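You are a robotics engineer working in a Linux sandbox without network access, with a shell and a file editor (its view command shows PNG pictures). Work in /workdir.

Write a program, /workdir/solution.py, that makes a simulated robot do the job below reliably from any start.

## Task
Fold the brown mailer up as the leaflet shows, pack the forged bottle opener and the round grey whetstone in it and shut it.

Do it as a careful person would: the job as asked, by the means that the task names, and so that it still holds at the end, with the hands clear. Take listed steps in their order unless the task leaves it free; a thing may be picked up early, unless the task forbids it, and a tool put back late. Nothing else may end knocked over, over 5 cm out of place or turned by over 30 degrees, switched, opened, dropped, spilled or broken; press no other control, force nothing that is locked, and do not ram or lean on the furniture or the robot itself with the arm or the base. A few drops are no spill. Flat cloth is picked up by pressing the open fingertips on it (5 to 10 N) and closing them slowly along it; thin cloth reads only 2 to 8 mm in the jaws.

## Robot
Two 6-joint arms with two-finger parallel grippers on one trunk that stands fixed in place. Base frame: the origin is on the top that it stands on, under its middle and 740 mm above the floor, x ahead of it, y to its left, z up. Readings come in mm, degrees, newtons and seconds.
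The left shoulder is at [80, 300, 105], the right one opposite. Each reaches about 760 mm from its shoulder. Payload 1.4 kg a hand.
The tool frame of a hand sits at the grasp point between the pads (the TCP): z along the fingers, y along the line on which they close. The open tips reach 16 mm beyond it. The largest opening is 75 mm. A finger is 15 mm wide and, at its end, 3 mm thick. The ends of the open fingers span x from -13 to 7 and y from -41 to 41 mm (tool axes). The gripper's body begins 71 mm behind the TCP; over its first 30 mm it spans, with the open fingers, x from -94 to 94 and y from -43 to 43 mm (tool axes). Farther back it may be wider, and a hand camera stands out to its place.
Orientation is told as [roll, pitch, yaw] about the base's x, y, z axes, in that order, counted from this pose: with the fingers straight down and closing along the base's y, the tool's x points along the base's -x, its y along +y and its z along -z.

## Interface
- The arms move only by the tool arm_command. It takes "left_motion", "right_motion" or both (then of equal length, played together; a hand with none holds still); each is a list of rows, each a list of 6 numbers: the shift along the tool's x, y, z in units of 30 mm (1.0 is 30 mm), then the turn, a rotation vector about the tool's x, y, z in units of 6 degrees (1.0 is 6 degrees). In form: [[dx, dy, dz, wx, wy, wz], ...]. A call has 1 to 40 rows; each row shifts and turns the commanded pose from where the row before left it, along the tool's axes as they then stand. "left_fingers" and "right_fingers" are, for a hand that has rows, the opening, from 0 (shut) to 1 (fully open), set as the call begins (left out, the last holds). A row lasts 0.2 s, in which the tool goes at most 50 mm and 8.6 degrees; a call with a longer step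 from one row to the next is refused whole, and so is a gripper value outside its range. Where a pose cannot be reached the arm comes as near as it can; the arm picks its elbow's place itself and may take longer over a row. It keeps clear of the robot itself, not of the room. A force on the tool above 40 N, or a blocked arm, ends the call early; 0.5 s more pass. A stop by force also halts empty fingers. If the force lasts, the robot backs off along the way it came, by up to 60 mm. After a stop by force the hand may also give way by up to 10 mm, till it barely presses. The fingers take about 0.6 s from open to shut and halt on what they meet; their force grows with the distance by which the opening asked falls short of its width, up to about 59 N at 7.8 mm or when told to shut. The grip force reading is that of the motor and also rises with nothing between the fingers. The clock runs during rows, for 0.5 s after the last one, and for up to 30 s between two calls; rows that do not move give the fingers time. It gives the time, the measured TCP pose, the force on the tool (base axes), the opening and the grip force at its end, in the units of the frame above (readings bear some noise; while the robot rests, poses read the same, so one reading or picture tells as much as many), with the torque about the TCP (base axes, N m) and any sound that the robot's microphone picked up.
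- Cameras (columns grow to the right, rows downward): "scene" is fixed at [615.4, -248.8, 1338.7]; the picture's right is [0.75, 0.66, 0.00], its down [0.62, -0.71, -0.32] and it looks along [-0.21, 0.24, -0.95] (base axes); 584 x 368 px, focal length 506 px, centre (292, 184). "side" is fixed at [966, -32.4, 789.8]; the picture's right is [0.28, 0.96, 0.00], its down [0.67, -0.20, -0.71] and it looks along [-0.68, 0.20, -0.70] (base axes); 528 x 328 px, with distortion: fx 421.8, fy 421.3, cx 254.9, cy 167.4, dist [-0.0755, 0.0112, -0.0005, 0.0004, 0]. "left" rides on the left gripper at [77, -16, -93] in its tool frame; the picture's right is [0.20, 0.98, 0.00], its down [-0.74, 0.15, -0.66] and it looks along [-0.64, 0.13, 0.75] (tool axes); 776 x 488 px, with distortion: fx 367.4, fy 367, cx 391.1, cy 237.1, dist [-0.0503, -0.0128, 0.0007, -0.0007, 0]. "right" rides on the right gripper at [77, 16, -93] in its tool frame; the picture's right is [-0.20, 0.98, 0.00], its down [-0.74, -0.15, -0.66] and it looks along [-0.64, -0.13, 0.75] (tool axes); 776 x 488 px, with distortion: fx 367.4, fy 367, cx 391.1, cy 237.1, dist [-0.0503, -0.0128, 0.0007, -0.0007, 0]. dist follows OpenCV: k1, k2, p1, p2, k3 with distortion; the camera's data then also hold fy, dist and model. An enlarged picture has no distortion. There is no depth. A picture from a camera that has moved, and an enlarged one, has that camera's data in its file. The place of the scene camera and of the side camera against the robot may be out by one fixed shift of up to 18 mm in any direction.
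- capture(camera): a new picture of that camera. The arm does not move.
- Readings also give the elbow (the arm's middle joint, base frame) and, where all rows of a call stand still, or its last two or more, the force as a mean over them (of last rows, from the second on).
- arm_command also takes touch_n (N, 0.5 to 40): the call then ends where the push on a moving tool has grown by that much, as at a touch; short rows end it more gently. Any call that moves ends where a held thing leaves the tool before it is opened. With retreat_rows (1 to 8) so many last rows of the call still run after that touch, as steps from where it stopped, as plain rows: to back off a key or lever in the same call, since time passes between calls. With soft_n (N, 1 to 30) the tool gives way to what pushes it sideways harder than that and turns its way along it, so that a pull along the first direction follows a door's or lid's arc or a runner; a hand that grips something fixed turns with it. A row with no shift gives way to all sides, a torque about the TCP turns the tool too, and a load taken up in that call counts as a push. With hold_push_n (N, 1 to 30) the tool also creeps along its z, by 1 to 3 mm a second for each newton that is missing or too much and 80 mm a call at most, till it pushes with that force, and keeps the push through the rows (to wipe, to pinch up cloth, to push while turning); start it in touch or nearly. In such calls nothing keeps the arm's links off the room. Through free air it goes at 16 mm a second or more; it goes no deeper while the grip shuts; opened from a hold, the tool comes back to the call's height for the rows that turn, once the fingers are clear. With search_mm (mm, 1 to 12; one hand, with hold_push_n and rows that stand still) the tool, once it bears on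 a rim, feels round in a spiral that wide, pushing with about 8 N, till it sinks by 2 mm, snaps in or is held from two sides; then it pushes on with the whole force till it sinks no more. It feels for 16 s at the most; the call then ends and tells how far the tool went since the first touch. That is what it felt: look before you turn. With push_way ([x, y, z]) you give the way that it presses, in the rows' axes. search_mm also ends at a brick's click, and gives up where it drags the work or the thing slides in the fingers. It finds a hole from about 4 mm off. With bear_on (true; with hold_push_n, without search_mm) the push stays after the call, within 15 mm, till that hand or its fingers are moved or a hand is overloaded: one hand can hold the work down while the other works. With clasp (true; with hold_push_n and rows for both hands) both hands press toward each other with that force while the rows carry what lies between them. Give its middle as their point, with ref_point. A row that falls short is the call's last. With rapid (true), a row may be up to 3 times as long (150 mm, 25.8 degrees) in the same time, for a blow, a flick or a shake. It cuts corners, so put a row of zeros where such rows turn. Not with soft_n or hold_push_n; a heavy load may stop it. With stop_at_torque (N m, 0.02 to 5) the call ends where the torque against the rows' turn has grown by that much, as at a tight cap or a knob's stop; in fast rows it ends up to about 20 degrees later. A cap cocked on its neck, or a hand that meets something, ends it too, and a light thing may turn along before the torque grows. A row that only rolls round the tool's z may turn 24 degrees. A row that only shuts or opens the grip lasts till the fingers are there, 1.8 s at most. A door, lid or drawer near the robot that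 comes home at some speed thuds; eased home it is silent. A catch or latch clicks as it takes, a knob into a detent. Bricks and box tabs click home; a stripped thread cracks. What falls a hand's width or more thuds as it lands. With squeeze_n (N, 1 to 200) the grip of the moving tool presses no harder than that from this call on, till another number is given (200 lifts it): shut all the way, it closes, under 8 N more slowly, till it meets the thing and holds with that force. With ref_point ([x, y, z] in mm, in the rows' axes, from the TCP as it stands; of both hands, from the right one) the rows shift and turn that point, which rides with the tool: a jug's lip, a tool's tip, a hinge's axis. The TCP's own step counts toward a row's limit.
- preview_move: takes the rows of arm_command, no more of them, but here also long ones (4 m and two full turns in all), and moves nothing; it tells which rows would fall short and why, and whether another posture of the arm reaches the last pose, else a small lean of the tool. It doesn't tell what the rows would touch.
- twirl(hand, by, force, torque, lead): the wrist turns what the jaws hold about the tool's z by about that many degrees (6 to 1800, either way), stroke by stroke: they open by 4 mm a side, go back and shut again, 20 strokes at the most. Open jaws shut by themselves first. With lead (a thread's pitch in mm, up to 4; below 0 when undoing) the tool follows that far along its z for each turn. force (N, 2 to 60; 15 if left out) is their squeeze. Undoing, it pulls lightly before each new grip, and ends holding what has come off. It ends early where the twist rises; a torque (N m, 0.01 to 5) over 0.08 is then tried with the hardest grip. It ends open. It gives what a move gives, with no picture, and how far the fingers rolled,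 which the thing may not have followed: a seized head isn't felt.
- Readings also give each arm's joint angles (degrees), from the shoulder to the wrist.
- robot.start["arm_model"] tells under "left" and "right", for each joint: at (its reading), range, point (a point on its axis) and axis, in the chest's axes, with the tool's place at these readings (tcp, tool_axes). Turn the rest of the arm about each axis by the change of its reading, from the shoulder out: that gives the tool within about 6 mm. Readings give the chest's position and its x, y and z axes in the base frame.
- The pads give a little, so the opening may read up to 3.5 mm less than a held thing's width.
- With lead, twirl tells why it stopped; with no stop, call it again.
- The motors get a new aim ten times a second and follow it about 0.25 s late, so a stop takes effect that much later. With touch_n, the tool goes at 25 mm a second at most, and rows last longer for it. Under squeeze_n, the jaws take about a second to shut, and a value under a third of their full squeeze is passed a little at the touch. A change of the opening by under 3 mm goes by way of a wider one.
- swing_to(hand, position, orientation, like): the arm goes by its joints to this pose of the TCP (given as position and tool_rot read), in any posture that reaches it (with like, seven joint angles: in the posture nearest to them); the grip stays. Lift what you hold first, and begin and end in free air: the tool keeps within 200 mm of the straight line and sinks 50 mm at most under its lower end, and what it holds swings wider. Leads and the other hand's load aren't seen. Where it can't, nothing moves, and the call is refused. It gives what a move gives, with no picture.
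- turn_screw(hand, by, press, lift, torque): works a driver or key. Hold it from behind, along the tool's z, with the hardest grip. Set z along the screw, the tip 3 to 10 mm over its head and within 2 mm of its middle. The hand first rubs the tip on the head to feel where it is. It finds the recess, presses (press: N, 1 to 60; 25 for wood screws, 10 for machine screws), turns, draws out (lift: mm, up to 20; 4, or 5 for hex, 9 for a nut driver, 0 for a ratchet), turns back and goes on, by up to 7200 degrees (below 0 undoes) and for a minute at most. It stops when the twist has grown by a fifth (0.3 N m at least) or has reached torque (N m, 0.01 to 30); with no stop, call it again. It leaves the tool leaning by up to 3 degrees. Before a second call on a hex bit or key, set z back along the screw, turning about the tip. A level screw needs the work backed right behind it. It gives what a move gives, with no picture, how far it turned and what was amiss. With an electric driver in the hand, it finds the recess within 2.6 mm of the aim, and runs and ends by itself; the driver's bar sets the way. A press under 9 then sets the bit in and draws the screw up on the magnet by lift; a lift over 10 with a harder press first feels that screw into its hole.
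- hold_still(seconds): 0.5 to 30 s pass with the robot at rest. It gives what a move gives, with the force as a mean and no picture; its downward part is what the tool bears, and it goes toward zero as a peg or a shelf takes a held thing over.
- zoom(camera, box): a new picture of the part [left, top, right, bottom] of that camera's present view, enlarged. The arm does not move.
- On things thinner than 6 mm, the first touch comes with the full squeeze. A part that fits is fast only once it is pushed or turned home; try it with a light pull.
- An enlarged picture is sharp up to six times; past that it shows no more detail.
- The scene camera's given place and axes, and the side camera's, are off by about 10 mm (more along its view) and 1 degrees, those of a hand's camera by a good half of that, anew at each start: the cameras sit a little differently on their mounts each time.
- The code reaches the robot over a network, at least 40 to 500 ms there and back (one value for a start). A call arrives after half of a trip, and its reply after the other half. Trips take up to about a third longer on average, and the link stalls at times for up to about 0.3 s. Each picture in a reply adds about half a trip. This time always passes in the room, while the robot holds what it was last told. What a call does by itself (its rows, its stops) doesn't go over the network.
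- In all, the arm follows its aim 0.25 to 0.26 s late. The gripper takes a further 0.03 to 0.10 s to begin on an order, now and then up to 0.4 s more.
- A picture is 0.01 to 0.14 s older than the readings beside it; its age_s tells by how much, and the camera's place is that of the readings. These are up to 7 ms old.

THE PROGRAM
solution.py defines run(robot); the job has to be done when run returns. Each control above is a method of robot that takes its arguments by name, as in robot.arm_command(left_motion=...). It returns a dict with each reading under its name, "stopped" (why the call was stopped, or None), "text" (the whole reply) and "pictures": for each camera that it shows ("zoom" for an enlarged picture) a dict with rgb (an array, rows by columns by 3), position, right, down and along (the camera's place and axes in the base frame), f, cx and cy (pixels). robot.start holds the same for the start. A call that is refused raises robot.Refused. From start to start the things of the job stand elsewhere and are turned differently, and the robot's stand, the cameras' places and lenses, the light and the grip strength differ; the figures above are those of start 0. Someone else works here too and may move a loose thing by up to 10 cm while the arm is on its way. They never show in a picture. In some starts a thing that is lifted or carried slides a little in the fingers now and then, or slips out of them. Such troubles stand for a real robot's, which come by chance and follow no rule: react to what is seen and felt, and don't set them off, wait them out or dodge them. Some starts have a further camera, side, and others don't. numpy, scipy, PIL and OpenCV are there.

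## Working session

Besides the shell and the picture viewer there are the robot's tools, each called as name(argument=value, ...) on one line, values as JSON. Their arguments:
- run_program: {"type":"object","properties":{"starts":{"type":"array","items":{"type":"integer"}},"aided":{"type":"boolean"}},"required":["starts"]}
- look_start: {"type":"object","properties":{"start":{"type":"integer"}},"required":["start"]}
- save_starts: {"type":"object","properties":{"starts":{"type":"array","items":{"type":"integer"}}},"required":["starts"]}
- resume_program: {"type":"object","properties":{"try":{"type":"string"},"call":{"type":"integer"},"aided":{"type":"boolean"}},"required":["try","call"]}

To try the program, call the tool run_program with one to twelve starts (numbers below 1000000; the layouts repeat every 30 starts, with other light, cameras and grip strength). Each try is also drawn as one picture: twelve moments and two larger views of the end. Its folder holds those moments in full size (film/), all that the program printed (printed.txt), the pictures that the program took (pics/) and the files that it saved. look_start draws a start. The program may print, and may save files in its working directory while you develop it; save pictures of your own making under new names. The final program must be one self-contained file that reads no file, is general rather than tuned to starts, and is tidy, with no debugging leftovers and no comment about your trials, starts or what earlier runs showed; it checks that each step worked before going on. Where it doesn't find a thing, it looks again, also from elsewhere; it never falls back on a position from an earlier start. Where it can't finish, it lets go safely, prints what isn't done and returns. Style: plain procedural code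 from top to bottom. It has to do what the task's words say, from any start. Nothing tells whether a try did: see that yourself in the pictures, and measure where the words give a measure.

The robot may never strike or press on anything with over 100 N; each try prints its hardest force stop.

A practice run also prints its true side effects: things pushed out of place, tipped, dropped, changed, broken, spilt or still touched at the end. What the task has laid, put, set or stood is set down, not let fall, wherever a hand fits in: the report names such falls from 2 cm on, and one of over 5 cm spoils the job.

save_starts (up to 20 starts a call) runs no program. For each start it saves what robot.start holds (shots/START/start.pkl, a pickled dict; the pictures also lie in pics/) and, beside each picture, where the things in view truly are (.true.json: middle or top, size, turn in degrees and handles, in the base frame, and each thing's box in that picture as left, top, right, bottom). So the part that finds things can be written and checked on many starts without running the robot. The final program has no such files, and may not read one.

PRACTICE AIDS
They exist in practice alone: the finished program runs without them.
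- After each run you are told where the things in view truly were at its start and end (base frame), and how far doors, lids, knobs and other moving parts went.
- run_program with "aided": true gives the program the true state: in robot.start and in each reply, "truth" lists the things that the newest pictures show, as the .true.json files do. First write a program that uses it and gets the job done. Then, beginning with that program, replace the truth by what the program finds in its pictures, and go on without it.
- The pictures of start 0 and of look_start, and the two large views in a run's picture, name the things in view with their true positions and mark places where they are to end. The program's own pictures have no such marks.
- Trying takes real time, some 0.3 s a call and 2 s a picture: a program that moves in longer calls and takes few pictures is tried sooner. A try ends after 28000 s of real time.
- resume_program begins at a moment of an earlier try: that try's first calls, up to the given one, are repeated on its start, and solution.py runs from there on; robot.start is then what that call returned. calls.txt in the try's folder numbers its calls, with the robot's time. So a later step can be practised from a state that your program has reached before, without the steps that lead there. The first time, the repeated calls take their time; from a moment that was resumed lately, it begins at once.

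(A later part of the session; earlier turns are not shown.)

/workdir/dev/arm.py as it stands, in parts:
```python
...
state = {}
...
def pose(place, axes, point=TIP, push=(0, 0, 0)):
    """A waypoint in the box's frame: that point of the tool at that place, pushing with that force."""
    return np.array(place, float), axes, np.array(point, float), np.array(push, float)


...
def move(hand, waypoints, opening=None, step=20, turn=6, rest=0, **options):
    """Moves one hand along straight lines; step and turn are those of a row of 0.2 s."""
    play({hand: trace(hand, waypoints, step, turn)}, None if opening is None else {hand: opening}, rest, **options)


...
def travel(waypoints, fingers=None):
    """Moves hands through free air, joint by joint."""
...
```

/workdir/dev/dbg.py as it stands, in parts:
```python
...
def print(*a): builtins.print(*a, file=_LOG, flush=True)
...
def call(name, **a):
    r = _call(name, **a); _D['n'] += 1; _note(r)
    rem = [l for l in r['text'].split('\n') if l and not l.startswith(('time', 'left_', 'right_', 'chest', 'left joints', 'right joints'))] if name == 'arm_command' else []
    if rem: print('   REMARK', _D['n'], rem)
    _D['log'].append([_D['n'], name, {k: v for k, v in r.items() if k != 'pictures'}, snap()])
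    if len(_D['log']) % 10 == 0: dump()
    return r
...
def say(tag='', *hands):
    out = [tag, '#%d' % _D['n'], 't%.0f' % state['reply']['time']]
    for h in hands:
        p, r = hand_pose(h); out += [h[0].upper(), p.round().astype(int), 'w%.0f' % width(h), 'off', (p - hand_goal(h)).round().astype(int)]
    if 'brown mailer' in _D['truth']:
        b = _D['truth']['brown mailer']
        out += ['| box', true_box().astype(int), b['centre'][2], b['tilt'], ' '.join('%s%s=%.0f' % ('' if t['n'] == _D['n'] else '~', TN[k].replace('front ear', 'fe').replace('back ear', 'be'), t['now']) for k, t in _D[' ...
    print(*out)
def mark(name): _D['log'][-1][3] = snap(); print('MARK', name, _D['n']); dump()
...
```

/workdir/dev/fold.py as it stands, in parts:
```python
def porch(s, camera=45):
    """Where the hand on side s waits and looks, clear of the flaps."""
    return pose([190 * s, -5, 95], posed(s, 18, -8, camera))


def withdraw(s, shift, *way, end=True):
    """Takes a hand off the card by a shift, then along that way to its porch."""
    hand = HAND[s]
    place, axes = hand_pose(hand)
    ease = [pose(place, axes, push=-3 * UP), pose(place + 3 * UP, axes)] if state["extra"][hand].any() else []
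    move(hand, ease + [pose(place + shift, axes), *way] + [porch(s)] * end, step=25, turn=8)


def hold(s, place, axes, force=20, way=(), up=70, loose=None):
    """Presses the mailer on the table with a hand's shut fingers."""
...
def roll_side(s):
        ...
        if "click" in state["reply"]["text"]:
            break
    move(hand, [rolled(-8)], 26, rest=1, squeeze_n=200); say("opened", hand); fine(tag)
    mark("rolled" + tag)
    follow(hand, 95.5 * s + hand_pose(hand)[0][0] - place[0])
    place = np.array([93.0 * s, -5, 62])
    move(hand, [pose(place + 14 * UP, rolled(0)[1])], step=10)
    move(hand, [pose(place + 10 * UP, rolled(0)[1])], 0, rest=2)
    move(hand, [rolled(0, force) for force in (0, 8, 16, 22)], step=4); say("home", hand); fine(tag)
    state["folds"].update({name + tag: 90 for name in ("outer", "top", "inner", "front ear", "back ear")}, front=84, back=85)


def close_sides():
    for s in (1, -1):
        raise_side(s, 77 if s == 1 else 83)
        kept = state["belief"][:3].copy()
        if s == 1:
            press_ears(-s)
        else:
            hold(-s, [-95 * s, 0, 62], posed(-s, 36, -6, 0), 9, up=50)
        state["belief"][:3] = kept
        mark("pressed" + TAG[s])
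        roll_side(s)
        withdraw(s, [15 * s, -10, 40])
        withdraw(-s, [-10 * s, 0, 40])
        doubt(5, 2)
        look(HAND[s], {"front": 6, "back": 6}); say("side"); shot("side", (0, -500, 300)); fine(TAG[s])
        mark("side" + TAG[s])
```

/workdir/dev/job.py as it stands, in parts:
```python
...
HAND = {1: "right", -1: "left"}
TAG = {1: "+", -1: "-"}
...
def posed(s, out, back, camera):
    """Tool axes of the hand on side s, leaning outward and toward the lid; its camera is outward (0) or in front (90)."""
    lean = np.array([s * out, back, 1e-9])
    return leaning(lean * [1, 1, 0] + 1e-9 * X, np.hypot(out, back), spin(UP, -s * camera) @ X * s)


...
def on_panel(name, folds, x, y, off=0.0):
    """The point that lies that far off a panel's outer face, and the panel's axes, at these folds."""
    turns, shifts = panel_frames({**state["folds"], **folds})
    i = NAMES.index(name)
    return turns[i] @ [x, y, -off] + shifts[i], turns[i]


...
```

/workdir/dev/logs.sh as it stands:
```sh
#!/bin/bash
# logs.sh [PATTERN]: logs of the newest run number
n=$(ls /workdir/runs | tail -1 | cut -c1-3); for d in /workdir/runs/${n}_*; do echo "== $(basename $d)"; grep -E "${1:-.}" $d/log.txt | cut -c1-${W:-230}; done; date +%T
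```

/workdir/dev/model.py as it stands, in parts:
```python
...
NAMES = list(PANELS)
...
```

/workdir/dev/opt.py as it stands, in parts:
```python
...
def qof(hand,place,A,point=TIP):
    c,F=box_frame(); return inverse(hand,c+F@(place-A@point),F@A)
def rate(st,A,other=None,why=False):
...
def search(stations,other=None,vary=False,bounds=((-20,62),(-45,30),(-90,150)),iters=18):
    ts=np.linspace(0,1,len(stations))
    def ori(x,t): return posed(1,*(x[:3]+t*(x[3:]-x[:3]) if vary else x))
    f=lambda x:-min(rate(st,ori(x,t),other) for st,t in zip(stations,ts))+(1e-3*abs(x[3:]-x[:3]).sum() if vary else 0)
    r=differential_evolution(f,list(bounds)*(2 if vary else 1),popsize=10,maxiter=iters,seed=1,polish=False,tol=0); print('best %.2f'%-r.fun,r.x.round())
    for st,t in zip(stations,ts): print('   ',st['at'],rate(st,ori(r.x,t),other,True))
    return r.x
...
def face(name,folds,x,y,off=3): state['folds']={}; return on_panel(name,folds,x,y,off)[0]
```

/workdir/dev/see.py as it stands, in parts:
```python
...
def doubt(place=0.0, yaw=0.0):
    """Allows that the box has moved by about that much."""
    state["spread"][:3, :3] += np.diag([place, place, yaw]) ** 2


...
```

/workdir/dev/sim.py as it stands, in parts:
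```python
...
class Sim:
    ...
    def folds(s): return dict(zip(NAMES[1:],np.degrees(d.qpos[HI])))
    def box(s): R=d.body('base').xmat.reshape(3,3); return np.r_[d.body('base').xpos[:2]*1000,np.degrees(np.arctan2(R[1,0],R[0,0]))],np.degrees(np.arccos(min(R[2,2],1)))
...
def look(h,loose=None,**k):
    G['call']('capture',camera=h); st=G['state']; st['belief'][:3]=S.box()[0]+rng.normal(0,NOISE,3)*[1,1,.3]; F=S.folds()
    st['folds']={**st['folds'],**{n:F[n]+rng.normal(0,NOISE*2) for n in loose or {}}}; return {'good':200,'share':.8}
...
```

```bash
cd /workdir; sed -i 's/hold(-s, \[-95 \* s, 0, 62\], posed(-s, 36, -6, 0), 9, up=50)/hold(-s, [-95 * s, -18, 62], posed(-s, 43, -16, 90), 12, up=50)/; s/for force in (0, 8, 16, 22)\]/for force in (0, 6, 11, 16)]/' dev/fold.py; python3 dev/build.py e24; time python3 dev/sim.py 245 4 -90 front=80 back=88 front_ear=85 back_ear=85 | grep -v "outer=" | cut -c1-200 | sed -E 's/ (lid|tuck|wing.)=[-0-9]+//g' | tail -24;  python3 dev/build.py e24 037_start26:ears
```

```text
lowered #55 t108 L [-154   -5   18] w24 off [-1  0 -1] R [ 37 -58  33] w3 off [-1 -1  0] | box [250 -26 -93] 1 0 front=83 back=82 outer+=90 top+=90 inner+=90 fe+=90 be+=90 outer-=34 top-=14 inn
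raised #56 t110 L [-124   -5   45] w24 off [ 0  0 -1] | box [250 -26 -93] 1 0 front=83 back=82 outer+=90 top+=90 inner+=90 fe+=90 be+=90 outer-=75 top-=6 inner-=6 fe-=87 be-=87
over #58 t114 L [-88  -6  48] w60 off [-2 -4 -3] R [ 41 -51  31] w3 off [ 3  0 -2] | box [251 -28 -92] 1 0 front=92 back=83 outer+=90 top+=90 inner+=90 fe+=90 be+=90 outer-=89 top-=60 inner-=44 
caught #59 t115 L [-87  -6  48] w48 off [-4 -4 -4] R [ 41 -51  31] w3 off [ 3  1 -2] | box [252 -28 -92] 1 0 front=92 back=83 outer+=90 top+=90 inner+=90 fe+=90 be+=90 outer-=81 top-=64 inner-=5
MARK over- 63
MARK pressed- 66
pinch #67 t132 L [-87  -5  47] w41 off [-1 -1  0] | box [247 -25 -96] 1 0 front=82 back=82 outer+=90 top+=90 inner+=90 fe+=90 be+=90 outer-=82 top-=63 inner-=58 fe-=88 be-=88
pinch #68 t135 L [-87  -5  46] w35 off [2 0 2] | box [247 -25 -96] 1 0 front=82 back=82 outer+=90 top+=90 inner+=90 fe+=90 be+=90 outer-=85 top-=67 inner-=62 fe-=89 be-=89
pinch #69 t138 L [-89  -4  44] w30 off [2 1 1] | box [247 -25 -96] 1 0 front=82 back=82 outer+=90 top+=90 inner+=90 fe+=90 be+=90 outer-=89 top-=73 inner-=67 fe-=90 be-=90
pinch #70 t141 L [-95  -5  43] w27 off [-3  0  0] | box [246 -25 -96] 1 0 front=82 back=82 outer+=90 top+=91 inner+=90 fe+=90 be+=90 outer-=90 top-=81 inner-=73 fe-=90 be-=90
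   SIM click -
shut #71 t142 L [-96  -9  48] w12 off [-2 -4  3] | box [244 -24 -95] 3 1 front=82 back=82 outer+=90 top+=91 inner+=90 fe+=90 be+=90 outer-=90 top-=90 inner-=91 fe-=90 be-=90
roll #72 t144 L [-95 -10  48] w10 off [-1 -5  3] | box [244 -25 -95] 2 1 front=82 back=82 outer+=90 top+=91 inner+=90 fe+=90 be+=90 outer-=90 top-=90 inner-=91 fe-=90 be-=90
roll #73 t146 L [-95 -11  46] w9 off [-1 -6  1] | box [244 -25 -94] 2 0 front=82 back=82 outer+=90 top+=91 inner+=90 fe+=90 be+=90 outer-=90 top-=90 inner-=90 fe-=90 be-=90
back #74 t148 L [-96 -14  45] w11 off [-1 -3 -1] | box [242 -25 -93] 1 0 front=82 back=82 outer+=90 top+=91 inner+=90 fe+=90 be+=90 outer-=90 top-=90 inner-=90 fe-=90 be-=90
back #75 t150 L [-97 -18  45] w12 off [-2 -7 -2] | box [240 -24 -92] 1 0 front=82 back=82 outer+=90 top+=91 inner+=90 fe+=90 be+=90 outer-=90 top-=90 inner-=90 fe-=90 be-=90
back #76 t152 L [-97 -20  44] w14 off [-3 -9 -2] | box [239 -24 -91] 1 0 front=82 back=82 outer+=90 top+=91 inner+=90 fe+=90 be+=90 outer-=90 top-=90 inner-=91 fe-=90 be-=90
opened #77 t155 L [-95 -11  46] w26 off [0 0 0] | box [239 -24 -91] 1 0 front=82 back=82 outer+=90 top+=91 inner+=90 fe+=90 be+=90 outer-=90 top-=90 inner-=90 fe-=90 be-=90
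MARK rolled- 77
home #80 t160 L [-95 -33  63] w0 off [ -2 -28   1] | box [210 -20 -91] 1 0 front=82 back=85 outer+=90 top+=91 inner+=90 fe+=90 be+=90 outer-=90 top-=91 inner-=89 fe-=90 be-=90
   SIM HIT {'left rail/tuck': 0.9}
side #83 t167 | box [202 -20 -90] 1 0 ~front=82 ~back=84 ~lid=-2 ~outer+=90 ~top+=90 ~inner+=90 ~fe+=90 ~be+=90 ~outer-=90 ~top-=90 ~inner-=90 ~fe-=90 ~be-=90
MARK side- 83
 sim 167 s, real 24 s
037_start26 call 167 arm_command
real	0m24.916s
user	0m24.632s
sys	0m0.103s
```

resume_program(try="037_start26", call=167, aided=true)

```text
start 26: the program ran to its end; ended at 429 s after 80 calls; force stops 0; side effects: none; picture: runs/051_start26/film.png
truly, at the start (base frame, mm): brown mailer middle [181.0, 28.0, 2.0], turned 66.0 degrees; forged bottle opener middle [218.0, -428.0, 9.0], turned -115.0 degrees; brown mailer inside top [177.0, 30.0, 3.0], turned 66.0 degrees; round grey whetstone middle [204.0, 360.0, 9.0], turned 132.0 degrees; brown mailer right inner wall middle [260.0, 204.0, 2.0], turned to 0.0 degrees (shut 90.0, open 0.0); brown mailer right wall top middle [247.0, 175.0, 2.0], turned to 0.0 degrees (shut 90.0, open 0.0); brown mailer right front ear middle [302.0, 103.0, 2.0], turned to -0.0 degrees (shut 90.0, open 0.0); brown mailer right outer wall middle [233.0, 145.0, 2.0], turned to -0.0 degrees (shut 90.0, open 0.0); brown mailer right back ear middle [155.0, 169.0, 2.0], turned to 0.0 degrees (shut 90.0, open 0.0); brown mailer front wall middle [255.0, -5.0, 2.0], turned to -0.0 degrees (shut 90.0, open 0.0); brown mailer right lid wing middle [77.0, 194.0, 2.0], turned to 0.0 degrees (shut 90.0, open 0.0); brown mailer left front ear middle [206.0, -112.0, 2.0], turned to -0.0 degrees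 (shut 90.0, open 0.0); brown mailer left inner wall middle [101.0, -148.0, 2.0], turned to 0.0 degrees (shut 90.0, open 0.0); brown mailer back wall middle [106.0, 62.0, 2.0], turned to -0.0 degrees (shut 90.0, open 0.0); brown mailer left wall top middle [115.0, -118.0, 2.0], turned to 0.0 degrees (shut 90.0, open 0.0); brown mailer left outer wall middle [128.0, -89.0, 2.0], turned to -0.0 degrees (shut 90.0, open 0.0)
truly, at the end (base frame, mm): brown mailer middle [236.0, -32.0, 2.0], turned -91.0 degrees; forged bottle opener middle [218.0, -428.0, 9.0], turned -115.0 degrees; brown mailer inside top [240.0, -32.0, 3.0], turned -91.0 degrees; round grey whetstone middle [204.0, 360.0, 9.0], turned 132.0 degrees; brown mailer left lid wing middle [298.0, 75.0, 112.0], turned to 0.7 degrees (shut 90.0, open 0.0); brown mailer left wall top middle [237.0, 63.0, 60.0], turned to 91.1 degrees (shut 90.0, open 0.0); brown mailer right lid wing middle [295.0, -142.0, 112.0], turned to 0.2 degrees (shut 90.0, open 0.0); brown mailer right wall top middle [235.0, -127.0, 61.0], turned to 88.2 degrees (shut 90.0, open 0.0); brown mailer left outer wall middle [237.0, 66.0, 31.0], turned to 89.5 degrees (shut 90.0, open 0.0); brown mailer right outer wall middle [234.0, -131.0, 31.0], turned to 89.5 degrees (shut 90.0, open 0.0); brown mailer left inner wall middle [237.0, 59.0, 31.0], turned to 88.2 degrees (shut 90.0, open 0.0); brown mailer left back ear middle [269.0, 62.0, 31.0], turned to 89.4 degrees (shut 90.0, open 0.0); brown mailer right inner wall middle [235.0, -124.0, 32.0], turned to 91.1 degrees (shut 90.0, open 0.0); brown mailer right front ear middle [205.0, -127.0, 30.0], turned to 89.4 degrees (shut 90.0, open 0.0); brown mailer right back ear middle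 [266.0, -128.0, 31.0], turned to 89.4 degrees (shut 90.0, open 0.0); brown mailer lid middle [296.0, -33.0, 111.0], turned to -0.9 degrees (shut 90.0, open 0.0)
truly, parts that move: brown mailer right inner wall turns from 90 (shut) to 0 (open) degrees: 0 at the start, 0 to 117.1 on the way, 91.1 at the end; brown mailer right wall top turns from 90 (shut) to 0 (open) degrees: 0 at the start, 0 to 99.1 on the way, 88.2 at the end; brown mailer right front ear turns from 90 (shut) to 0 (open) degrees: -0 at the start, -0 to 90.1 on the way, 89.4 at the end; brown mailer right outer wall turns from 90 (shut) to 0 (open) degrees: -0 at the start, -0 to 90.5 on the way, 89.5 at the end; brown mailer right back ear turns from 90 (shut) to 0 (open) degrees: 0 at the start, 0 to 99.2 on the way, 89.4 at the end; brown mailer front wall turns from 90 (shut) to 0 (open) degrees: -0 at the start, -0 to 92.4 on the way, 89.7 at the end; brown mailer right lid wing turns from 90 (shut) to 0 (open) degrees: 0 at the start, 0 to 0.2 on the way, 0.2 at the end; brown mailer left front ear turns from 90 (shut) to 0 (open) degrees: -0 at the start, -0 to 90.1 on the way, 89.4 at the end
```

```bash
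cd /workdir; W=250 dev/logs.sh | sed -E 's/ ~[a-z]+[-+]?=[-0-9]+//g' | cut -c1-190
```

```text
== 051_start26
   look left 169 good 461 0.77 chg [ 0.2  1.7 -0.2 -5.5 -0.  -6. ] box [241.    1.3 -90.3] dq [ 1.3 -0.6  1.5 -0.4  1.1  0.5] front=71(0)
holding #172 t308 L [-40 -63  31] w2 off [-2 -3 -2] | box [244   2 -90] 2.0 0 front=78 fe+=78 fe-=79 be-=78 back=74 be+=77
   look right 175 good 671 0.77 chg [ 1.6  0.1  0.2 -2.8  2.5 -0.3] box [240.5  34.1 -90. ] dq [-0.6  0.3  0.2  1.1 -0.2  0.9] back=74(0)
shifted #175 t311 R [249   6  79] w24 off [ 1 -1 -2] L [-40 -61  31] w2 off [-3 -2 -2] | box [245  36 -90] 2.0 0 front=77 fe+=78 fe-=79 be-=78 back=74
tipped #176 t314 L [-58 -59  55] w2 off [-3  1  1] | box [247  46 -89] 46.0 23 front=77 inner-=2 fe+=78 top-=3 fe-=79 outer-=18 be-=78 back=74
lowered #178 t319 R [155  -6  17] w24 off [ 2 -1 -2] L [-43 -64  26] w2 off [-5 -4 -7] | box [247  37 -88] 2.0 0 front=78 fe+=78 top-=1 fe-=79 outer-=5 be-=78 back=74 outer+=38 inner+=7 top+
raised #179 t321 R [125  -4  47] w24 off [1 0 1] | box [247  37 -88] 2.0 0 front=78 fe+=84 top-=1 fe-=79 outer-=5 be-=78 back=74 outer+=73 inner+=1 top+=1 be+=83
over #181 t325 R [91 -2 56] w60 off [5 0 5] L [-42 -55  28] w2 off [-4 -3 -5] | box [247  37 -88] 2.0 0 front=92 fe+=90 top-=1 fe-=78 outer-=3 be-=78 back=74 outer+=90 inner+=26 top+=68 be+=
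caught #182 t326 R [83 -2 58] w48 off [0 1 6] L [-42 -55  28] w2 off [-4 -3 -5] | box [247  37 -88] 2.0 0 front=92 fe+=90 top-=1 fe-=78 outer-=3 be-=78 back=74 outer+=90 inner+=27 top+=68 be
MARK over+ 186
   look left 188 good 472 0.67 chg [ 0.6 -0.9  0.4  2.9 -0.8  1.6] box [241.4  37.2 -90.6] dq [ 1.3 -0.6  1.3 -0.9  0.6  0.3] front=83(1) back=75(0) front ear-=82(1) back ear-=79(1)
   look left 190 good 392 0.61 chg [ 0.2 -0.2 -0.1 -0.9  0.4  0.7] box [241.8  36.  -90.5] dq [ 1.3 -0.7  1.3 -1.   0.5  0.2] front=82(1) back=75(0) front ear-=78(1) back ear-=79(1)
landed #191 t337 L [-105    2   54] w49 off [-2 -2 -1] | box [247  41 -89] 2.0 0 inner-=1 fe+=89 top-=1 fe-=78 outer-=3 be-=77 outer+=89 inner+=29 top+=70 be+=98
pressed #192 t338 L [-104   -3   50] w36 off [-5 -4 -1] | box [247  41 -89] 2.0 0 inner-=1 fe+=89 top-=1 fe-=80 outer-=3 be-=77 outer+=89 inner+=26 top+=73 be+=89
pressed #193 t339 L [-103   -3   45] w22 off [-8 -3 -1] | box [247  41 -89] 2.0 0 inner-=1 fe+=89 top-=1 fe-=83 outer-=3 be-=80 outer+=89 inner+=26 top+=74 be+=89
MARK pressed+ 193
pinch #194 t341 R [78 -1 53] w41 off [-9  2  6] | box [247  41 -88] 2.0 0 inner-=1 fe+=89 top-=1 fe-=83 outer-=3 be-=80 outer+=83 inner+=26 top+=87 be+=89
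        outer=82.9 top=86.6 inner=25.6 grip 0.3 41.3
pinch #195 t343 R [84 -1 48] w35 off [-4  3  4] | box [247  41 -88] 2.0 0 front=88 fe+=89 top-=1 fe-=84 outer-=3 be-=80 outer+=88 inner+=28 top+=95 be+=89
        outer=87.8 top=95.4 inner=28.2 grip 0.1 35.2
pinch #196 t344 R [89 -2 45] w30 off [-2  3  2] | box [247  41 -89] 2.0 0 front=88 fe+=90 top-=1 fe-=83 outer-=3 be-=80 outer+=90 inner+=38 top+=99 be+=90
        outer=90.0 top=99.0 inner=37.7 grip 1.4 30.2
pinch #197 t346 R [95 -4 44] w27 off [4 2 1] | box [246  41 -89] 2.0 0 front=88 fe+=90 top-=1 fe-=84 outer-=3 be-=80 outer+=90 inner+=52 top+=99 be+=90
        outer=90.4 top=99.1 inner=51.9 grip 2.6 27.2
shut #198 t347 R [93 -3 53] w17 off [-1  0  7] | box [246  41 -89] 5.0 2 inner-=1 fe+=90 top-=1 fe-=87 outer-=3 be-=83 outer+=90 inner+=85 top+=81 be+=90
        outer=90.4 top=80.7 inner=85.4 grip 17.7 17.2
roll #199 t348 R [96 -3 51] w10 off [2 1 5] | box [246  41 -89] 3.0 1 inner-=1 fe+=90 top-=1 fe-=87 outer-=3 be-=83 outer+=90 inner+=111 top+=69 be+=90
        outer=90.4 top=69.1 inner=110.9 grip 27.9 10.1
roll #200 t350 R [96 -2 50] w9 off [2 1 4] | box [247  41 -89] 3.0 1 inner-=1 fe+=90 top-=1 fe-=86 outer-=3 be-=83 outer+=90 inner+=117 top+=62 be+=90
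        outer=90.4 top=62.5 inner=117.1 grip 26.3 8.7
back #201 t352 R [96 -5 46] w11 off [ 0 -3 -4] | box [246  41 -89] 2.0 0 inner-=1 fe+=90 top-=1 fe-=86 outer-=3 be-=82 outer+=90 inner+=106 top+=74 be+=90
        outer=90.4 top=74.3 inner=105.9 grip 33.0 10.8
   REMARK 202 ['heard: click, click']
back #202 t354 R [96 -7 45] w12 off [ 0 -5 -5] | box [245  42 -90] 2.0 0 inner-=1 fe+=90 top-=1 fe-=87 outer-=3 be-=83 outer+=90 inner+=100 top+=81 be+=90
        outer=90.4 top=80.9 inner=99.5 grip 31.7 12.0
opened #203 t355 R [98 -3 51] w27 off [ 2 -1  1] | box [245  42 -90] 2.0 0 inner-=1 fe+=89 top-=1 fe-=87 outer-=3 be-=83 outer+=90 inner+=99 top+=81 be+=90
        outer=89.6 top=80.9 inner=98.9 grip 0.1 26.6
MARK rolled+ 203
home #206 t359 R [94 -8 63] w0 off [ 1 -3  1] | box [245  42 -90] 2.0 0 inner-=1 fe+=90 top-=1 fe-=87 outer-=3 be-=83 outer+=90 inner+=91 top+=89 be+=90
        outer=90.4 top=89.3 inner=91.1 grip 39.0 0.2
   look right 209 good 545 0.69 chg [-1.1 -0.3  0.7 -0.4 -2.6 -1.9] box [241.6  45.6 -90.5] dq [-0.5  0.6  0.4  1.4 -0.5  1.1] front=87(0) back=88(0)
side #209 t365 | box [245  42 -90] 2.0 0 inner-=1 fe+=89 top-=1 fe-=79 outer-=3 be-=78 outer+=90 inner+=91 top+=88 be+=89
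        outer=89.5 top=88.2 inner=91.1 grip 38.6 0.2
MARK side+ 209
   look right 211 good 452 0.70 chg [-0.9 -1.  -0.6  0.1  3.1  1.4] box [238.5  43.4 -90.3] dq [-0.7  0.8 -0.3  2.8 -0.6  1.3] front=90(0)
holding #214 t372 R [ 41 -55  30] w2 off [ 3 -3 -3] | box [243  43 -90] 2.0 0 front=89 inner-=1 fe+=89 top-=1 fe-=79 outer-=3 back=88 outer+=90 inner+=91 top+=88 be+=89
   look left 217 good 464 0.63 chg [ 0.1 -0.5  1.1 -1.5  5.7  2.8] box [234.  -30.8 -90.6] dq [ 0.8 -0.7  0.9 -0.9  0.   0.4] back=89(1)
shifted #217 t376 L [-252   10   83] w24 off [ 0 -1  1] R [ 38 -53  31] w2 off [ 5 -3 -2] | box [241 -28 -89] 2.0 0 front=89 inner-=1 fe+=89 top-=1 fe-=79 back=88 outer+=90 inner+=91 top+=88
tipped #218 t379 R [ 59 -55  53] w2 off [ 3 -3 -2] | box [239 -43 -90] 39.0 20 front=89 inner-=1 fe+=89 top-=1 fe-=79 back=88 outer+=90 inner+=91 top+=88 be+=89
lowered #220 t384 L [-155   -6   20] w24 off [-1 -1  0] R [ 41 -57  28] w2 off [ 3 -5 -6] | box [243 -30 -90] 2.0 0 front=89 inner-=7 fe+=89 top-=8 fe-=84 outer-=39 be-=81 back=87 outer+=90 
raised #221 t386 L [-123   -6   48] w23 off [ 1 -1  2] | box [243 -30 -90] 2.0 0 front=89 inner-=1 fe+=89 top-=1 fe-=88 outer-=76 be-=88 outer+=90 inner+=91 top+=88 be+=89
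over #223 t390 L [-89  -2  53] w60 off [-4  0  2] R [ 41 -54  29] w2 off [ 3 -2 -4] | box [244 -33 -91] 2.0 0 front=91 inner-=8 fe+=90 top-=90 fe-=90 wing-=2 outer-=90 be-=90 outer+=90 inner
caught #224 t391 L [-83  -3  50] w49 off [ 0 -1 -1] R [ 41 -54  29] w2 off [ 3 -2 -4] | box [244 -33 -91] 2.0 0 front=91 inner-=10 fe+=90 top-=98 fe-=89 wing-=2 outer-=89 be-=89 outer+=90 in
MARK over- 228
   look right 230 good 325 0.45 chg [ 2.  -0.8  2.2  2.7  2.1  0.8] box [235.9 -32.3 -91.9] dq [-0.2  0.2 -0.4  2.6  0.1  0.1] 
MARK pressed- 231
pinch #232 t404 L [-79  -2  52] w41 off [7 1 5] | box [238 -32 -92] 2.0 0 inner-=13 fe+=90 top-=97 fe-=89 outer-=88 be-=89 outer+=90 inner+=91 top+=88 be+=90
        outer=87.6 top=97.3 inner=13.1 grip 0.1 41.1
pinch #233 t405 L [-85  -2  48] w36 off [3 3 4] | box [238 -32 -92] 2.0 0 inner-=23 fe+=90 top-=99 fe-=90 outer-=90 be-=90 outer+=90 inner+=91 top+=88 be+=90
        outer=90.1 top=99.2 inner=23.0 grip 2.2 35.6
pinch #234 t406 L [-93  -2  46] w29 off [-2  3  3] | box [238 -32 -92] 2.0 0 inner-=43 fe+=90 top-=99 fe-=90 outer-=90 be-=90 outer+=90 inner+=91 top+=88 be+=90
        outer=90.4 top=99.0 inner=43.1 grip 2.6 28.9
pinch #235 t408 L [-95  -3  47] w28 off [-4  2  4] | box [238 -32 -92] 2.0 0 inner-=58 fe+=90 top-=94 fe-=90 outer-=90 be-=89 outer+=90 inner+=91 top+=88 be+=90
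        outer=89.5 top=94.4 inner=57.5 grip 1.7 27.9
shut #236 t410 L [-94  -2  53] w18 off [0 1 4] | box [237 -32 -92] 4.0 1 inner-=86 fe+=90 top-=80 fe-=90 outer-=90 be-=90 outer+=90 inner+=91 top+=89 be+=90
        outer=90.4 top=80.3 inner=85.5 grip 28.1 17.7
roll #237 t412 L [-96  -2  54] w10 off [-2  1  5] | box [237 -32 -92] 3.0 1 inner-=117 fe+=90 top-=62 fe-=90 outer-=90 be-=90 outer+=90 inner+=91 top+=89 be+=90
        outer=90.4 top=62.5 inner=117.2 grip 30.6 10.2
roll #238 t414 L [-96  -3  52] w9 off [-2  0  3] | box [237 -32 -92] 2.0 0 inner-=120 fe+=90 top-=60 fe-=90 outer-=90 be-=90 outer+=90 inner+=91 top+=89 be+=90
        outer=90.4 top=60.0 inner=119.5 grip 29.9 9.2
back #239 t416 L [-96  -7  50] w11 off [ 0 -4 -3] | box [236 -32 -91] 2.0 0 inner-=108 fe+=90 top-=72 fe-=90 outer-=90 be-=90 outer+=90 inner+=91 top+=89 be+=90
        outer=90.4 top=71.7 inner=108.4 grip 32.0 11.0
   REMARK 240 ['heard: click, click']
back #240 t417 L [-96  -7  49] w12 off [ 0 -4 -3] | box [236 -32 -91] 2.0 0 inner-=100 fe+=90 top-=80 fe-=90 outer-=90 be-=90 outer+=90 inner+=91 top+=89 be+=90
        outer=90.4 top=79.9 inner=100.4 grip 31.8 12.3
opened #241 t419 L [-96  -3  54] w27 off [-1  0  2] | box [236 -32 -91] 2.0 0 inner-=100 fe+=90 top-=80 fe-=90 outer-=90 be-=89 outer+=90 inner+=91 top+=89 be+=90
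        outer=89.7 top=79.9 inner=100.4 grip 0.1 26.6
MARK rolled- 241
home #244 t423 L [-94  -8  65] w0 off [-1 -3  3] | box [236 -32 -91] 2.0 0 inner-=88 fe+=90 top-=92 fe-=90 outer-=90 be-=89 outer+=90 inner+=91 top+=89 be+=90
        outer=89.6 top=92.2 inner=88.3 grip 36.3 0.0
   look left 247 good 582 0.75 chg [-1.5  1.4  1.9 -0.2 -2.   1.1] box [230.7 -33.6 -91.8] dq [0.4 0.1 0.  0.7 0.5 0.6] front=90(0) back=85(0)
side #247 t429 | box [236 -32 -91] 2.0 0 inner-=88 fe+=89 top-=91 fe-=89 outer-=90 be-=89 outer+=90 inner+=91 top+=88 be+=89
        outer=89.5 top=91.1 inner=88.2 grip 35.8 0.0
MARK side- 247
21:08:29
```

View /workdir/runs/051_start26/film.png

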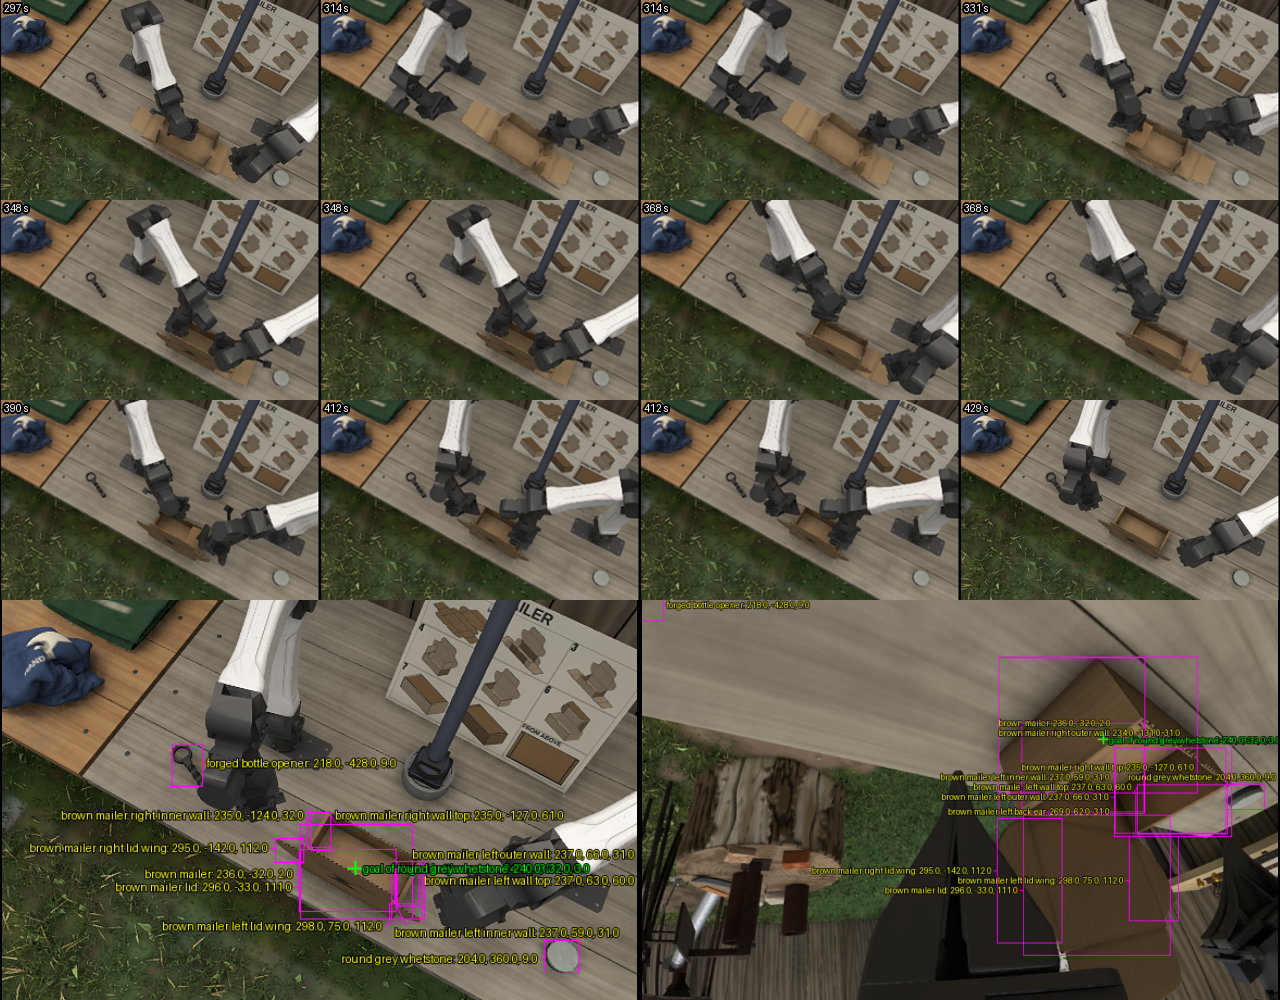

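```bash
cd /workdir; ls runs/051_start26 runs/051_start26/film | head -50; ls tmp | head -80
```

```text
runs/051_start26:
calls.txt
film
film.png
fit_169.jpg
fit_175.jpg
fit_188.jpg
fit_190.jpg
fit_209.jpg
fit_211.jpg
fit_217.jpg
fit_230.jpg
fit_247.jpg
log.pkl
log.txt
pics
printed.txt
solution.py

runs/051_start26/film:
00_297s.png
01_314s.png
02_314s.png
03_331s.png
04_348s.png
05_348s.png
06_368s.png
07_368s.png
08_390s.png
09_412s.png
10_412s.png
11_429s.png
a.png
a.txt
a1.py
b.png
blank_raw.png
c1.py
caps.pkl
f1.py
f2.py
f3.py
g.py
h1.py
k.py
lay.pkl
lay.png
lay.py
log.pkl
log.txt
m0.png
m1.png
m2.png
m3.png
mark_hover.pkl
mark_rolled.pkl
mont.py
new.txt
o.py
o1.py
o2.py
o3.py
o4.py
o5.py
o6.py
old.txt
piv.py
s.png
t0.png
t1.png
top.py
tr.py
v1.py
z.png
```

```bash
cd /workdir; cat > tmp/o1.py <<'EOF'
exec(open('/workdir/dev/opt.py').read())
state['belief']=np.r_[238,0,-90,np.zeros(12)]
T={n:90. for n in NAMES[1:]}; T.update({'lid':0,'tuck':0,'wing+':0,'wing-':0,'front':89,'back':87})
def st(w,lid,off=3):
    F={**T,'wing+':w,'lid':lid}; return {'at':face('wing+',F,126,172,off),'folds':F}
for ws in (((0,0),),((40,3),),((80,2),),((120,-3),),((145,-7),),((165,-9),)):
    print(ws); search([st(*w) for w in ws],bounds=((10,88),(-60,30),(-90,150)),iters=14)
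EOF
time python3 tmp/o1.py
```

```text
((0, 0),)
best 1.09 [71. 15. 32.]
    [126.   63.2 120.6] f+1/wing+=1.1 reach=1.2 cam/table=5.7
((40, 3),)
best 2.00 [ 53.  18. 106.]
    [119.9  34.3 120.9] reach=2.5 motor/table=7.9 self right stalk/right upper=12.0
((80, 2),)
best 2.00 [ 52. -20.  32.]
    [ 98.7  19.6 121.6] self right stalk/right link1=4.8 f+1/wing+=5.5 reach=5.7
((120, -3),)
best 2.00 [ 35. -41.   8.]
    [ 72.3  26.6 124.3] reach=5.5 self right stalk/right link1=6.9 cam/table=7.7
((145, -7),)
best 2.00 [ 19. -60. -39.]
    [ 58.7  40.8 124.5] reach=5.2 self right fore/right pole=5.5 motor/table=7.4
((165, -9),)
best 2.00 [ 43. -55.   5.]
    [ 51.7  54.2 122.6] reach=3.4 cam/table=5.0 self right stalk/right link1=9.1
real	0m5.498s
user	0m5.186s
sys	0m0.184s
```

```bash
cd /workdir; cat > dev/pack.py <<'EOF'


def steady(s, force=10):
    """The hand on side s presses on its side wall."""
    hold(s, [96 * s, -22, 62], posed(s, 43, -16, 90), force, up=50)


def fold_wing(s):
    """Sweeps a wing of the lid nearly flat onto it, so that it stays square to it."""
    hand, name = HAND[s], "wing" + TAG[s]
    stance = [(64, 14, 60, 130, 0), (56, 6, 55, 127, 3), (52, -16, 38, 126, 2), (45, -38, 18, 126, -3), (42, -48, 10, 126, -7), (42, -55, 5, 126, -9)]

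    def behind(angle, off=3.0, push=0.0, shift=(0, 0, 0)):
        *lean, at, lid = [np.interp(angle, (0, 40, 80, 120, 145, 165), values) for values in zip(*stance)]
        place, panel = on_panel(name, {name: angle, "lid": lid}, s * at, 172, off)
        return pose(place + np.array(shift) * [s, 1, 1], posed(s, *lean), push=push * panel[:, 2])

    move(hand, [pose([200 * s, 30, 125], posed(s, 45, 0, 55)), behind(0, 14, 0, (45, 0, 8))], 0, step=25, turn=8)
    doubt(2, 1)
    look(hand, {"back": 2, "lid": 4, name: 4}); say("behind", hand)
    move(hand, [behind(0, 14)] + [behind(a, 3, 1.0) for a in range(0, 121, 15)], step=12); say("120", hand)
    for a in (135, 150, 160, 170, 180):
        move(hand, [behind(a, 3, 2)], step=8); say("swept %d" % a, hand)
    call("hold_still", seconds=10); say("dwelt", hand)
    move(hand, [behind(a, 4) for a in (150, 125, 100)] + [behind(80, 10), behind(75, 14, 0, (30, -5, 0))], step=14)
    move(hand, [porch(s)], step=25, turn=8)
    state["folds"][name] = 85
    look(hand, {"lid": 6, name: 8}); say("wing", hand)
EOF
cat > dev/e26.py <<'EOF'
def trial():
    if 'SIM' in globals():
        state['belief'][:3]=SIM.box()[0]; state['folds']=SIM.folds(); travel({HAND[s]:[porch(s)] for s in HAND})
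    for s in (1,-1):
        steady(-s)
        fold_wing(s)
        withdraw(-s, [-10*s, 0, 30])
        mark("wing"+TAG[s])
EOF
python3 dev/build.py e26; time python3 dev/sim.py 238 -30 -91 front=89 back=89 front_ear=89 back_ear=89 outer=90 top=90 inner=90 | cut -c1-300 | sed -E 's/ ~?(outer|top|inner|fe|be|front).?=[-0-9]+//g'
```

```text
   SIM click +
   SIM click -
Traceback (most recent call last):
  File "solution", line 1281, in run
  File "solution", line 1269, in trial
  File "solution", line 1199, in fold_wing
  File "solution", line 467, in move
  File "solution", line 408, in trace
Stuck: the right arm cannot reach its way

 sim 9 s, real 1 s
real	0m1.889s
user	0m1.986s
sys	0m0.082s
```

```bash
cd /workdir; cat > tmp/o1.py <<'EOF'
exec(open('/workdir/dev/opt.py').read())
T={n:90. for n in NAMES[1:]}; T.update({'lid':0,'tuck':0,'wing+':0,'wing-':0,'front':89,'back':87})
for box in ([238,0,-90],[238,-30,-90],[260,0,-90]):
  state['belief']=np.r_[box,np.zeros(12)]
  print(box)
  for at in ([131,62,121],[175,75,128]):
    for out in (35,45,55,65):
        print(at,out,' | '.join(' '.join('%3.0f'%qof('right',np.array(at,float),posed(1,out,b,c))[1] for c in (0,45,90,120)) for b in (-5,5,15,25)))
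state['belief']=np.r_[238,0,-90,np.zeros(12)]
for r in (126,131,134):
  for out in (35,45,55):
    for b in (5,15):
      for c in (0,45,90):
        print(r,out,b,c,rate({'at':face('wing+',T,r,172,3),'folds':T},posed(1,out,b,c),why=True))
EOF
time python3 tmp/o1.py
```

```text
[238, 0, -90]
[131, 62, 121] 35  33  32  32  32 |  21  21  21  22 |  10   9  10  11 |  -2  -2  -1   1
[131, 62, 121] 45  37  36  36  37 |  25  24  24  25 |  12  12  12  13 |  -2  -1   1   2
[131, 62, 121] 55  36  35  34  33 |  27  26  27  27 |  12  12  13  14 |  -3  -2   0   2
[131, 62, 121] 65  25  24  23  23 |  23  23  23  23 |   8   9  11  13 |  -8  -7  -4  -1
[175, 75, 128] 35  25  24  24  24 |  13  13  13  14 |   1   2   2   3 | -10 -10  -8  -7
[175, 75, 128] 45  26  25  25  26 |  13  13  14  14 |   1   1   3   4 | -11 -10  -8  -7
[175, 75, 128] 55  25  25  25  26 |  11  12  13  14 |  -2  -1   1   2 | -15 -13 -10  -8
[175, 75, 128] 65  22  22  23  23 |   6   7   9  10 |  -9  -7  -4  -2 | -21 -19 -15 -13
[238, -30, -90]
[131, 62, 121] 35  28  28  28  28 |  17  17  17  18 |   6   6   7   7 |  -6  -5  -4  -2
[131, 62, 121] 45  30  30  30  30 |  18  18  18  19 |   6   6   7   8 |  -7  -5  -3  -2
[131, 62, 121] 55  31  31  31  32 |  17  18  18  19 |   3   5   6   7 | -10  -8  -5  -3
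[131, 62, 121] 65  23  23  23  23 |  13  14  15  17 |  -2  -1   2   4 | -16 -14 -10  -7
[175, 75, 128] 35  20  19  19  20 |   9   9   9  10 |  -3  -2  -1  -0 | -13 -12 -11  -9
[175, 75, 128] 45  19  19  19  19 |   7   7   8   9 |  -5  -4  -2  -1 | -16 -14 -12 -10
[175, 75, 128] 55  15  16  17  17 |   3   4   5   7 |  -9  -7  -5  -3 | -20 -18 -15 -13
[175, 75, 128] 65   6  10  11  13 |  -5  -3  -0   2 | -16 -14 -11  -8 | -26 -24 -20 -17
[260, 0, -90]
[131, 62, 121] 35  32  31  31  32 |  20  19  20  21 |   8   7   8   9 |  -5  -5  -4  -2
[131, 62, 121] 45  37  36  36  36 |  23  23  23  24 |  10   9  10  11 |  -4  -4  -2  -1
[131, 62, 121] 55  36  35  34  33 |  26  25  25  26 |  10  10  11  12 |  -6  -5  -3  -1
[131, 62, 121] 65  25  24  23  23 |  23  23  23  23 |   7   7   9  10 | -11 -10  -7  -4
[175, 75, 128] 35  24  23  23  24 |  12  11  12  13 |  -0  -1   0   1 | -13 -13 -11  -9
[175, 75, 128] 45  26  25  25  26 |  12  12  13  13 |  -1  -1   0   2 | -14 -13 -11  -9
[175, 75, 128] 55  26  25  25  26 |  11  11  12  13 |  -4  -3  -1   0 | -17 -16 -13 -11
[175, 75, 128] 65  23  23  23  23 |   5   6   8   9 | -10  -9  -6  -4 | -23 -22 -19 -16
126 35 5 0 f+1/wing+=0.0 f+1/tuck=3.3 reach=3.7
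126 35 5 45 f+1/wing+=0.0 reach=3.6 self right cam/right link1=11.3
126 35 5 90 f-1/wing+=0.0 reach=3.6 motor/table=11.2
126 35 15 0 f+1/wing+=0.6 reach=1.7 f+1/tuck=3.5
126 35 15 45 f+1/wing+=0.0 reach=1.7 motor/table=11.3
126 35 15 90 f-1/wing+=0.0 reach=1.8 motor/table=10.6
126 45 5 0 f+1/wing+=0.0 reach=4.3 cam/table=9.0
126 45 5 45 f+1/wing+=0.0 reach=4.2 self right cam/right link1=10.3
126 45 5 90 f-1/wing+=0.0 reach=4.2 motor/table=10.1
126 45 15 0 f+1/wing+=0.6 reach=2.1 cam/table=8.8
126 45 15 45 f+1/wing+=0.0 reach=2.1 motor/table=10.3
126 45 15 90 f-1/wing+=0.0 reach=2.2 motor/table=9.5
126 55 5 0 f+1/wing+=0.0 reach=4.7 cam/table=7.1
126 55 5 45 f+1/wing+=0.0 reach=4.6 cam/table=9.0
126 55 5 90 f-1/wing+=0.0 reach=4.7 motor/table=8.8
126 55 15 0 f+1/wing+=0.6 reach=2.2 cam/table=7.0
126 55 15 45 f+1/wing+=0.4 reach=2.2 motor/table=9.2
126 55 15 90 f+1/wing+=0.0 reach=2.4 motor/table=8.3
131 35 5 0 f+1/wing+=0.0 reach=3.6 cam/table=10.8
131 35 5 45 f+1/wing+=0.3 reach=3.5 self right cam/right link1=11.2
131 35 5 90 f+1/wing+=0.0 reach=3.5 motor/table=11.2
131 35 15 0 f+1/wing+=0.7 reach=1.6 cam/table=10.6
131 35 15 45 f+1/wing+=0.9 reach=1.6 motor/table=11.3
131 35 15 90 f+1/wing+=0.0 reach=1.7 motor/table=10.6
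131 45 5 0 f+1/wing+=0.0 reach=4.1 cam/table=9.0
131 45 5 45 f+1/wing+=0.6 reach=4.0 self right cam/right link1=10.2
131 45 5 90 f+1/wing+=0.1 reach=4.1 motor/table=10.1
131 45 15 0 f+1/wing+=0.8 reach=1.9 cam/table=8.8
131 45 15 45 f+1/wing+=1.4 reach=1.9 motor/table=10.3
131 45 15 90 f+1/wing+=0.2 reach=2.1 motor/table=9.5
131 55 5 0 f+1/wing+=0.0 reach=4.4 cam/table=7.1
131 55 5 45 f+1/wing+=1.1 reach=4.4 cam/table=9.0
131 55 5 90 f+1/wing+=0.9 reach=4.4 motor/table=8.8
131 55 15 0 f+1/wing+=0.9 reach=1.9 cam/table=7.0
131 55 15 45 f+1/wing+=1.8 reach=2.0 motor/table=9.2
131 55 15 90 f+1/wing+=1.1 reach=2.2 motor/table=8.3
134 35 5 0 f+1/wing+=0.0 reach=3.5 cam/table=10.8
134 35 5 45 f+1/wing+=0.8 reach=3.4 self right cam/right link1=11.1
134 35 5 90 f+1/wing+=0.5 reach=3.5 motor/table=11.2
134 35 15 0 f+1/wing+=0.8 reach=1.5 cam/table=10.6
134 35 15 45 reach=1.5 f+1/wing+=1.6 motor/table=11.3
134 35 15 90 f+1/wing+=0.6 reach=1.6 motor/table=10.6
134 45 5 0 f+1/wing+=0.0 reach=4.0 cam/table=9.0
134 45 5 45 f+1/wing+=1.6 reach=3.9 self right cam/right link1=10.1
134 45 5 90 f+1/wing+=1.4 reach=4.0 motor/table=10.1
134 45 15 0 f+1/wing+=0.8 reach=1.8 cam/table=8.8
134 45 15 45 reach=1.8 f+1/wing+=2.1 motor/table=10.3
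134 45 15 90 f+1/wing+=1.5 reach=2.0 motor/table=9.5
134 55 5 0 f+1/wing+=1.0 reach=4.3 cam/table=7.1
134 55 5 45 f+1/wing+=2.3 reach=4.2 cam/table=9.0
134 55 5 90 f+1/wing+=2.2 reach=4.3 motor/table=8.8
134 55 15 0 f+1/wing+=1.4 reach=1.8 cam/table=7.0
134 55 15 45 reach=1.9 f+1/wing+=2.7 motor/table=9.2
134 55 15 90 reach=2.1 f+1/wing+=2.4 motor/table=8.3
real	0m0.861s
user	0m0.997s
sys	0m0.056s
```

```bash
cd /workdir; sed -i 's/stance = \[(64, 14, 60, 130, 0), (56, 6, 55, 127, 3)/stance = [(55, 6, 50, 130, 0), (55, 2, 48, 127, 3)/; s/behind(0, 14, 0, (45, 0, 8))/behind(0, 12, 0, (32, 0, 8))/; s/\[behind(0, 14)\] + \[behind(a, 3, 1.0)/[behind(0, 12)] + [behind(a, 3, 1.0)/' dev/pack.py;  python3 dev/build.py e26; time python3 dev/sim.py 238 -30 -91 front=89 back=89 front_ear=89 back_ear=89 outer=90 top=90 inner=90 | cut -c1-300 | sed -E 's/ ~?(outer|top|inner|fe|be|front).?=[-0-9]+//g';  python3 dev/build.py e26 051_start26:247
```

```text
   SIM click +
   SIM click -
behind #6 t11 R [122 127 129] w0 off [0 0 0] | box [ 223  -36 -108] 1 0 ~back=82 ~lid=-6
   SIM SELF 7 right stalk/right link1
120 #7 t16 R [ 71  38 128] w0 off [-1  1  2] | box [ 213  -35 -119] 2 0 back=92 lid=21 wing+=7
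   SIM HIT {'right rail/tuck': 2.1}
swept 135 #8 t18 R [ 63  47 129] w0 off [-1  2  3] | box [ 218  -36 -118] 2 0 back=92 lid=27 tuck=1 wing+=7
   SIM HIT {'right rail/tuck': 6.1}
swept 150 #9 t19 R [ 59  58 128] w0 off [2 3 4] | box [ 238  -35 -111] 4 1 back=91 lid=40 tuck=-3
   SIM HIT {'right rail/tuck': 7.8}
swept 160 #10 t20 R [ 57  65 125] w0 off [4 4 2] | box [ 249  -29 -108] 2 1 back=91 lid=44 tuck=-1 wing+=-5 wing-=-5
   SIM HIT {'right rail/tuck': 4.6}
swept 170 #11 t21 R [ 53  71 125] w0 off [2 3 4] | box [ 253  -20 -104] 1 0 back=90 lid=45 tuck=1 wing+=-6 wing-=-5
   SIM HIT {'right rail/tuck': 3.5}
swept 180 #12 t22 R [ 52  77 122] w0 off [3 4 3] | box [ 258  -17 -100] 2 0 back=89 lid=48 tuck=1 wing+=-5 wing-=-5
dwelt #13 t32 R [ 51  77 121] w0 off [2 3 2] | box [258 -13 -98] 3 1 back=89 lid=47 tuck=3 wing+=-2 wing-=-3
   SIM SELF -20 right stalk/right link1
   SIM HIT {'right rail/tuck': 0.3}
   SIM SELF -16 right stalk/right link1
wing #16 t38 R [215 -70  95] w0 off [0 0 0] | box [256 -11 -98] 5 4 ~back=89 ~lid=31 ~tuck=2 ~wing+=3 ~wing-=-2
   SIM SELF 6 right cam/right link1
MARK wing+ 17
   SIM SELF 14 right cam/right link1
behind #22 t50 L [-155   93  126] w0 off [0 0 0] | box [253  -8 -93] 1 0 ~back=84 ~lid=37 ~tuck=1 ~wing+=10
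120 #23 t55 L [-69  35 129] w0 off [3 1 4] | box [252  -8 -93] 1 0 back=85 lid=39 wing+=3 wing-=7
swept 135 #24 t56 L [-69  51 138] w0 off [-6  9 12] | box [255  -9 -95] 2 0 back=82 lid=42 tuck=2 wing+=4 wing-=7
swept 150 #25 t58 L [-73  64 135] w0 off [-16  13  10] | box [264 -13 -98] 2 0 back=81 lid=41 tuck=32 wing+=7 wing-=6
swept 160 #26 t59 L [-72  73 138] w0 off [-19  15  15] | box [268 -15 -99] 1 0 back=81 lid=40 tuck=43 wing+=8 wing-=6
swept 170 #27 t60 L [-71  81 141] w0 off [-20  17  20] | box [ 270  -16 -100] 1 0 back=80 lid=38 tuck=50 wing+=11 wing-=6
swept 180 #28 t61 L [-69  89 143] w0 off [-20  18  23] | box [ 274  -17 -101] 1 0 back=80 lid=36 tuck=52 wing+=13 wing-=5
dwelt #29 t71 L [-64  87 138] w0 off [-15  16  18] | box [ 278  -19 -102] 1 0 back=81 lid=43 tuck=44 wing-=3
wing #32 t77 L [-192  -28   95] w0 off [0 0 0] | box [267 -12 -96] 1 0 ~back=89 ~lid=31 ~tuck=26 ~wing+=-4 ~wing-=7
MARK wing- 33
 sim 80 s, real 9 s
051_start26 call 247 capture
real	0m10.282s
user	0m10.389s
sys	0m0.043s
```

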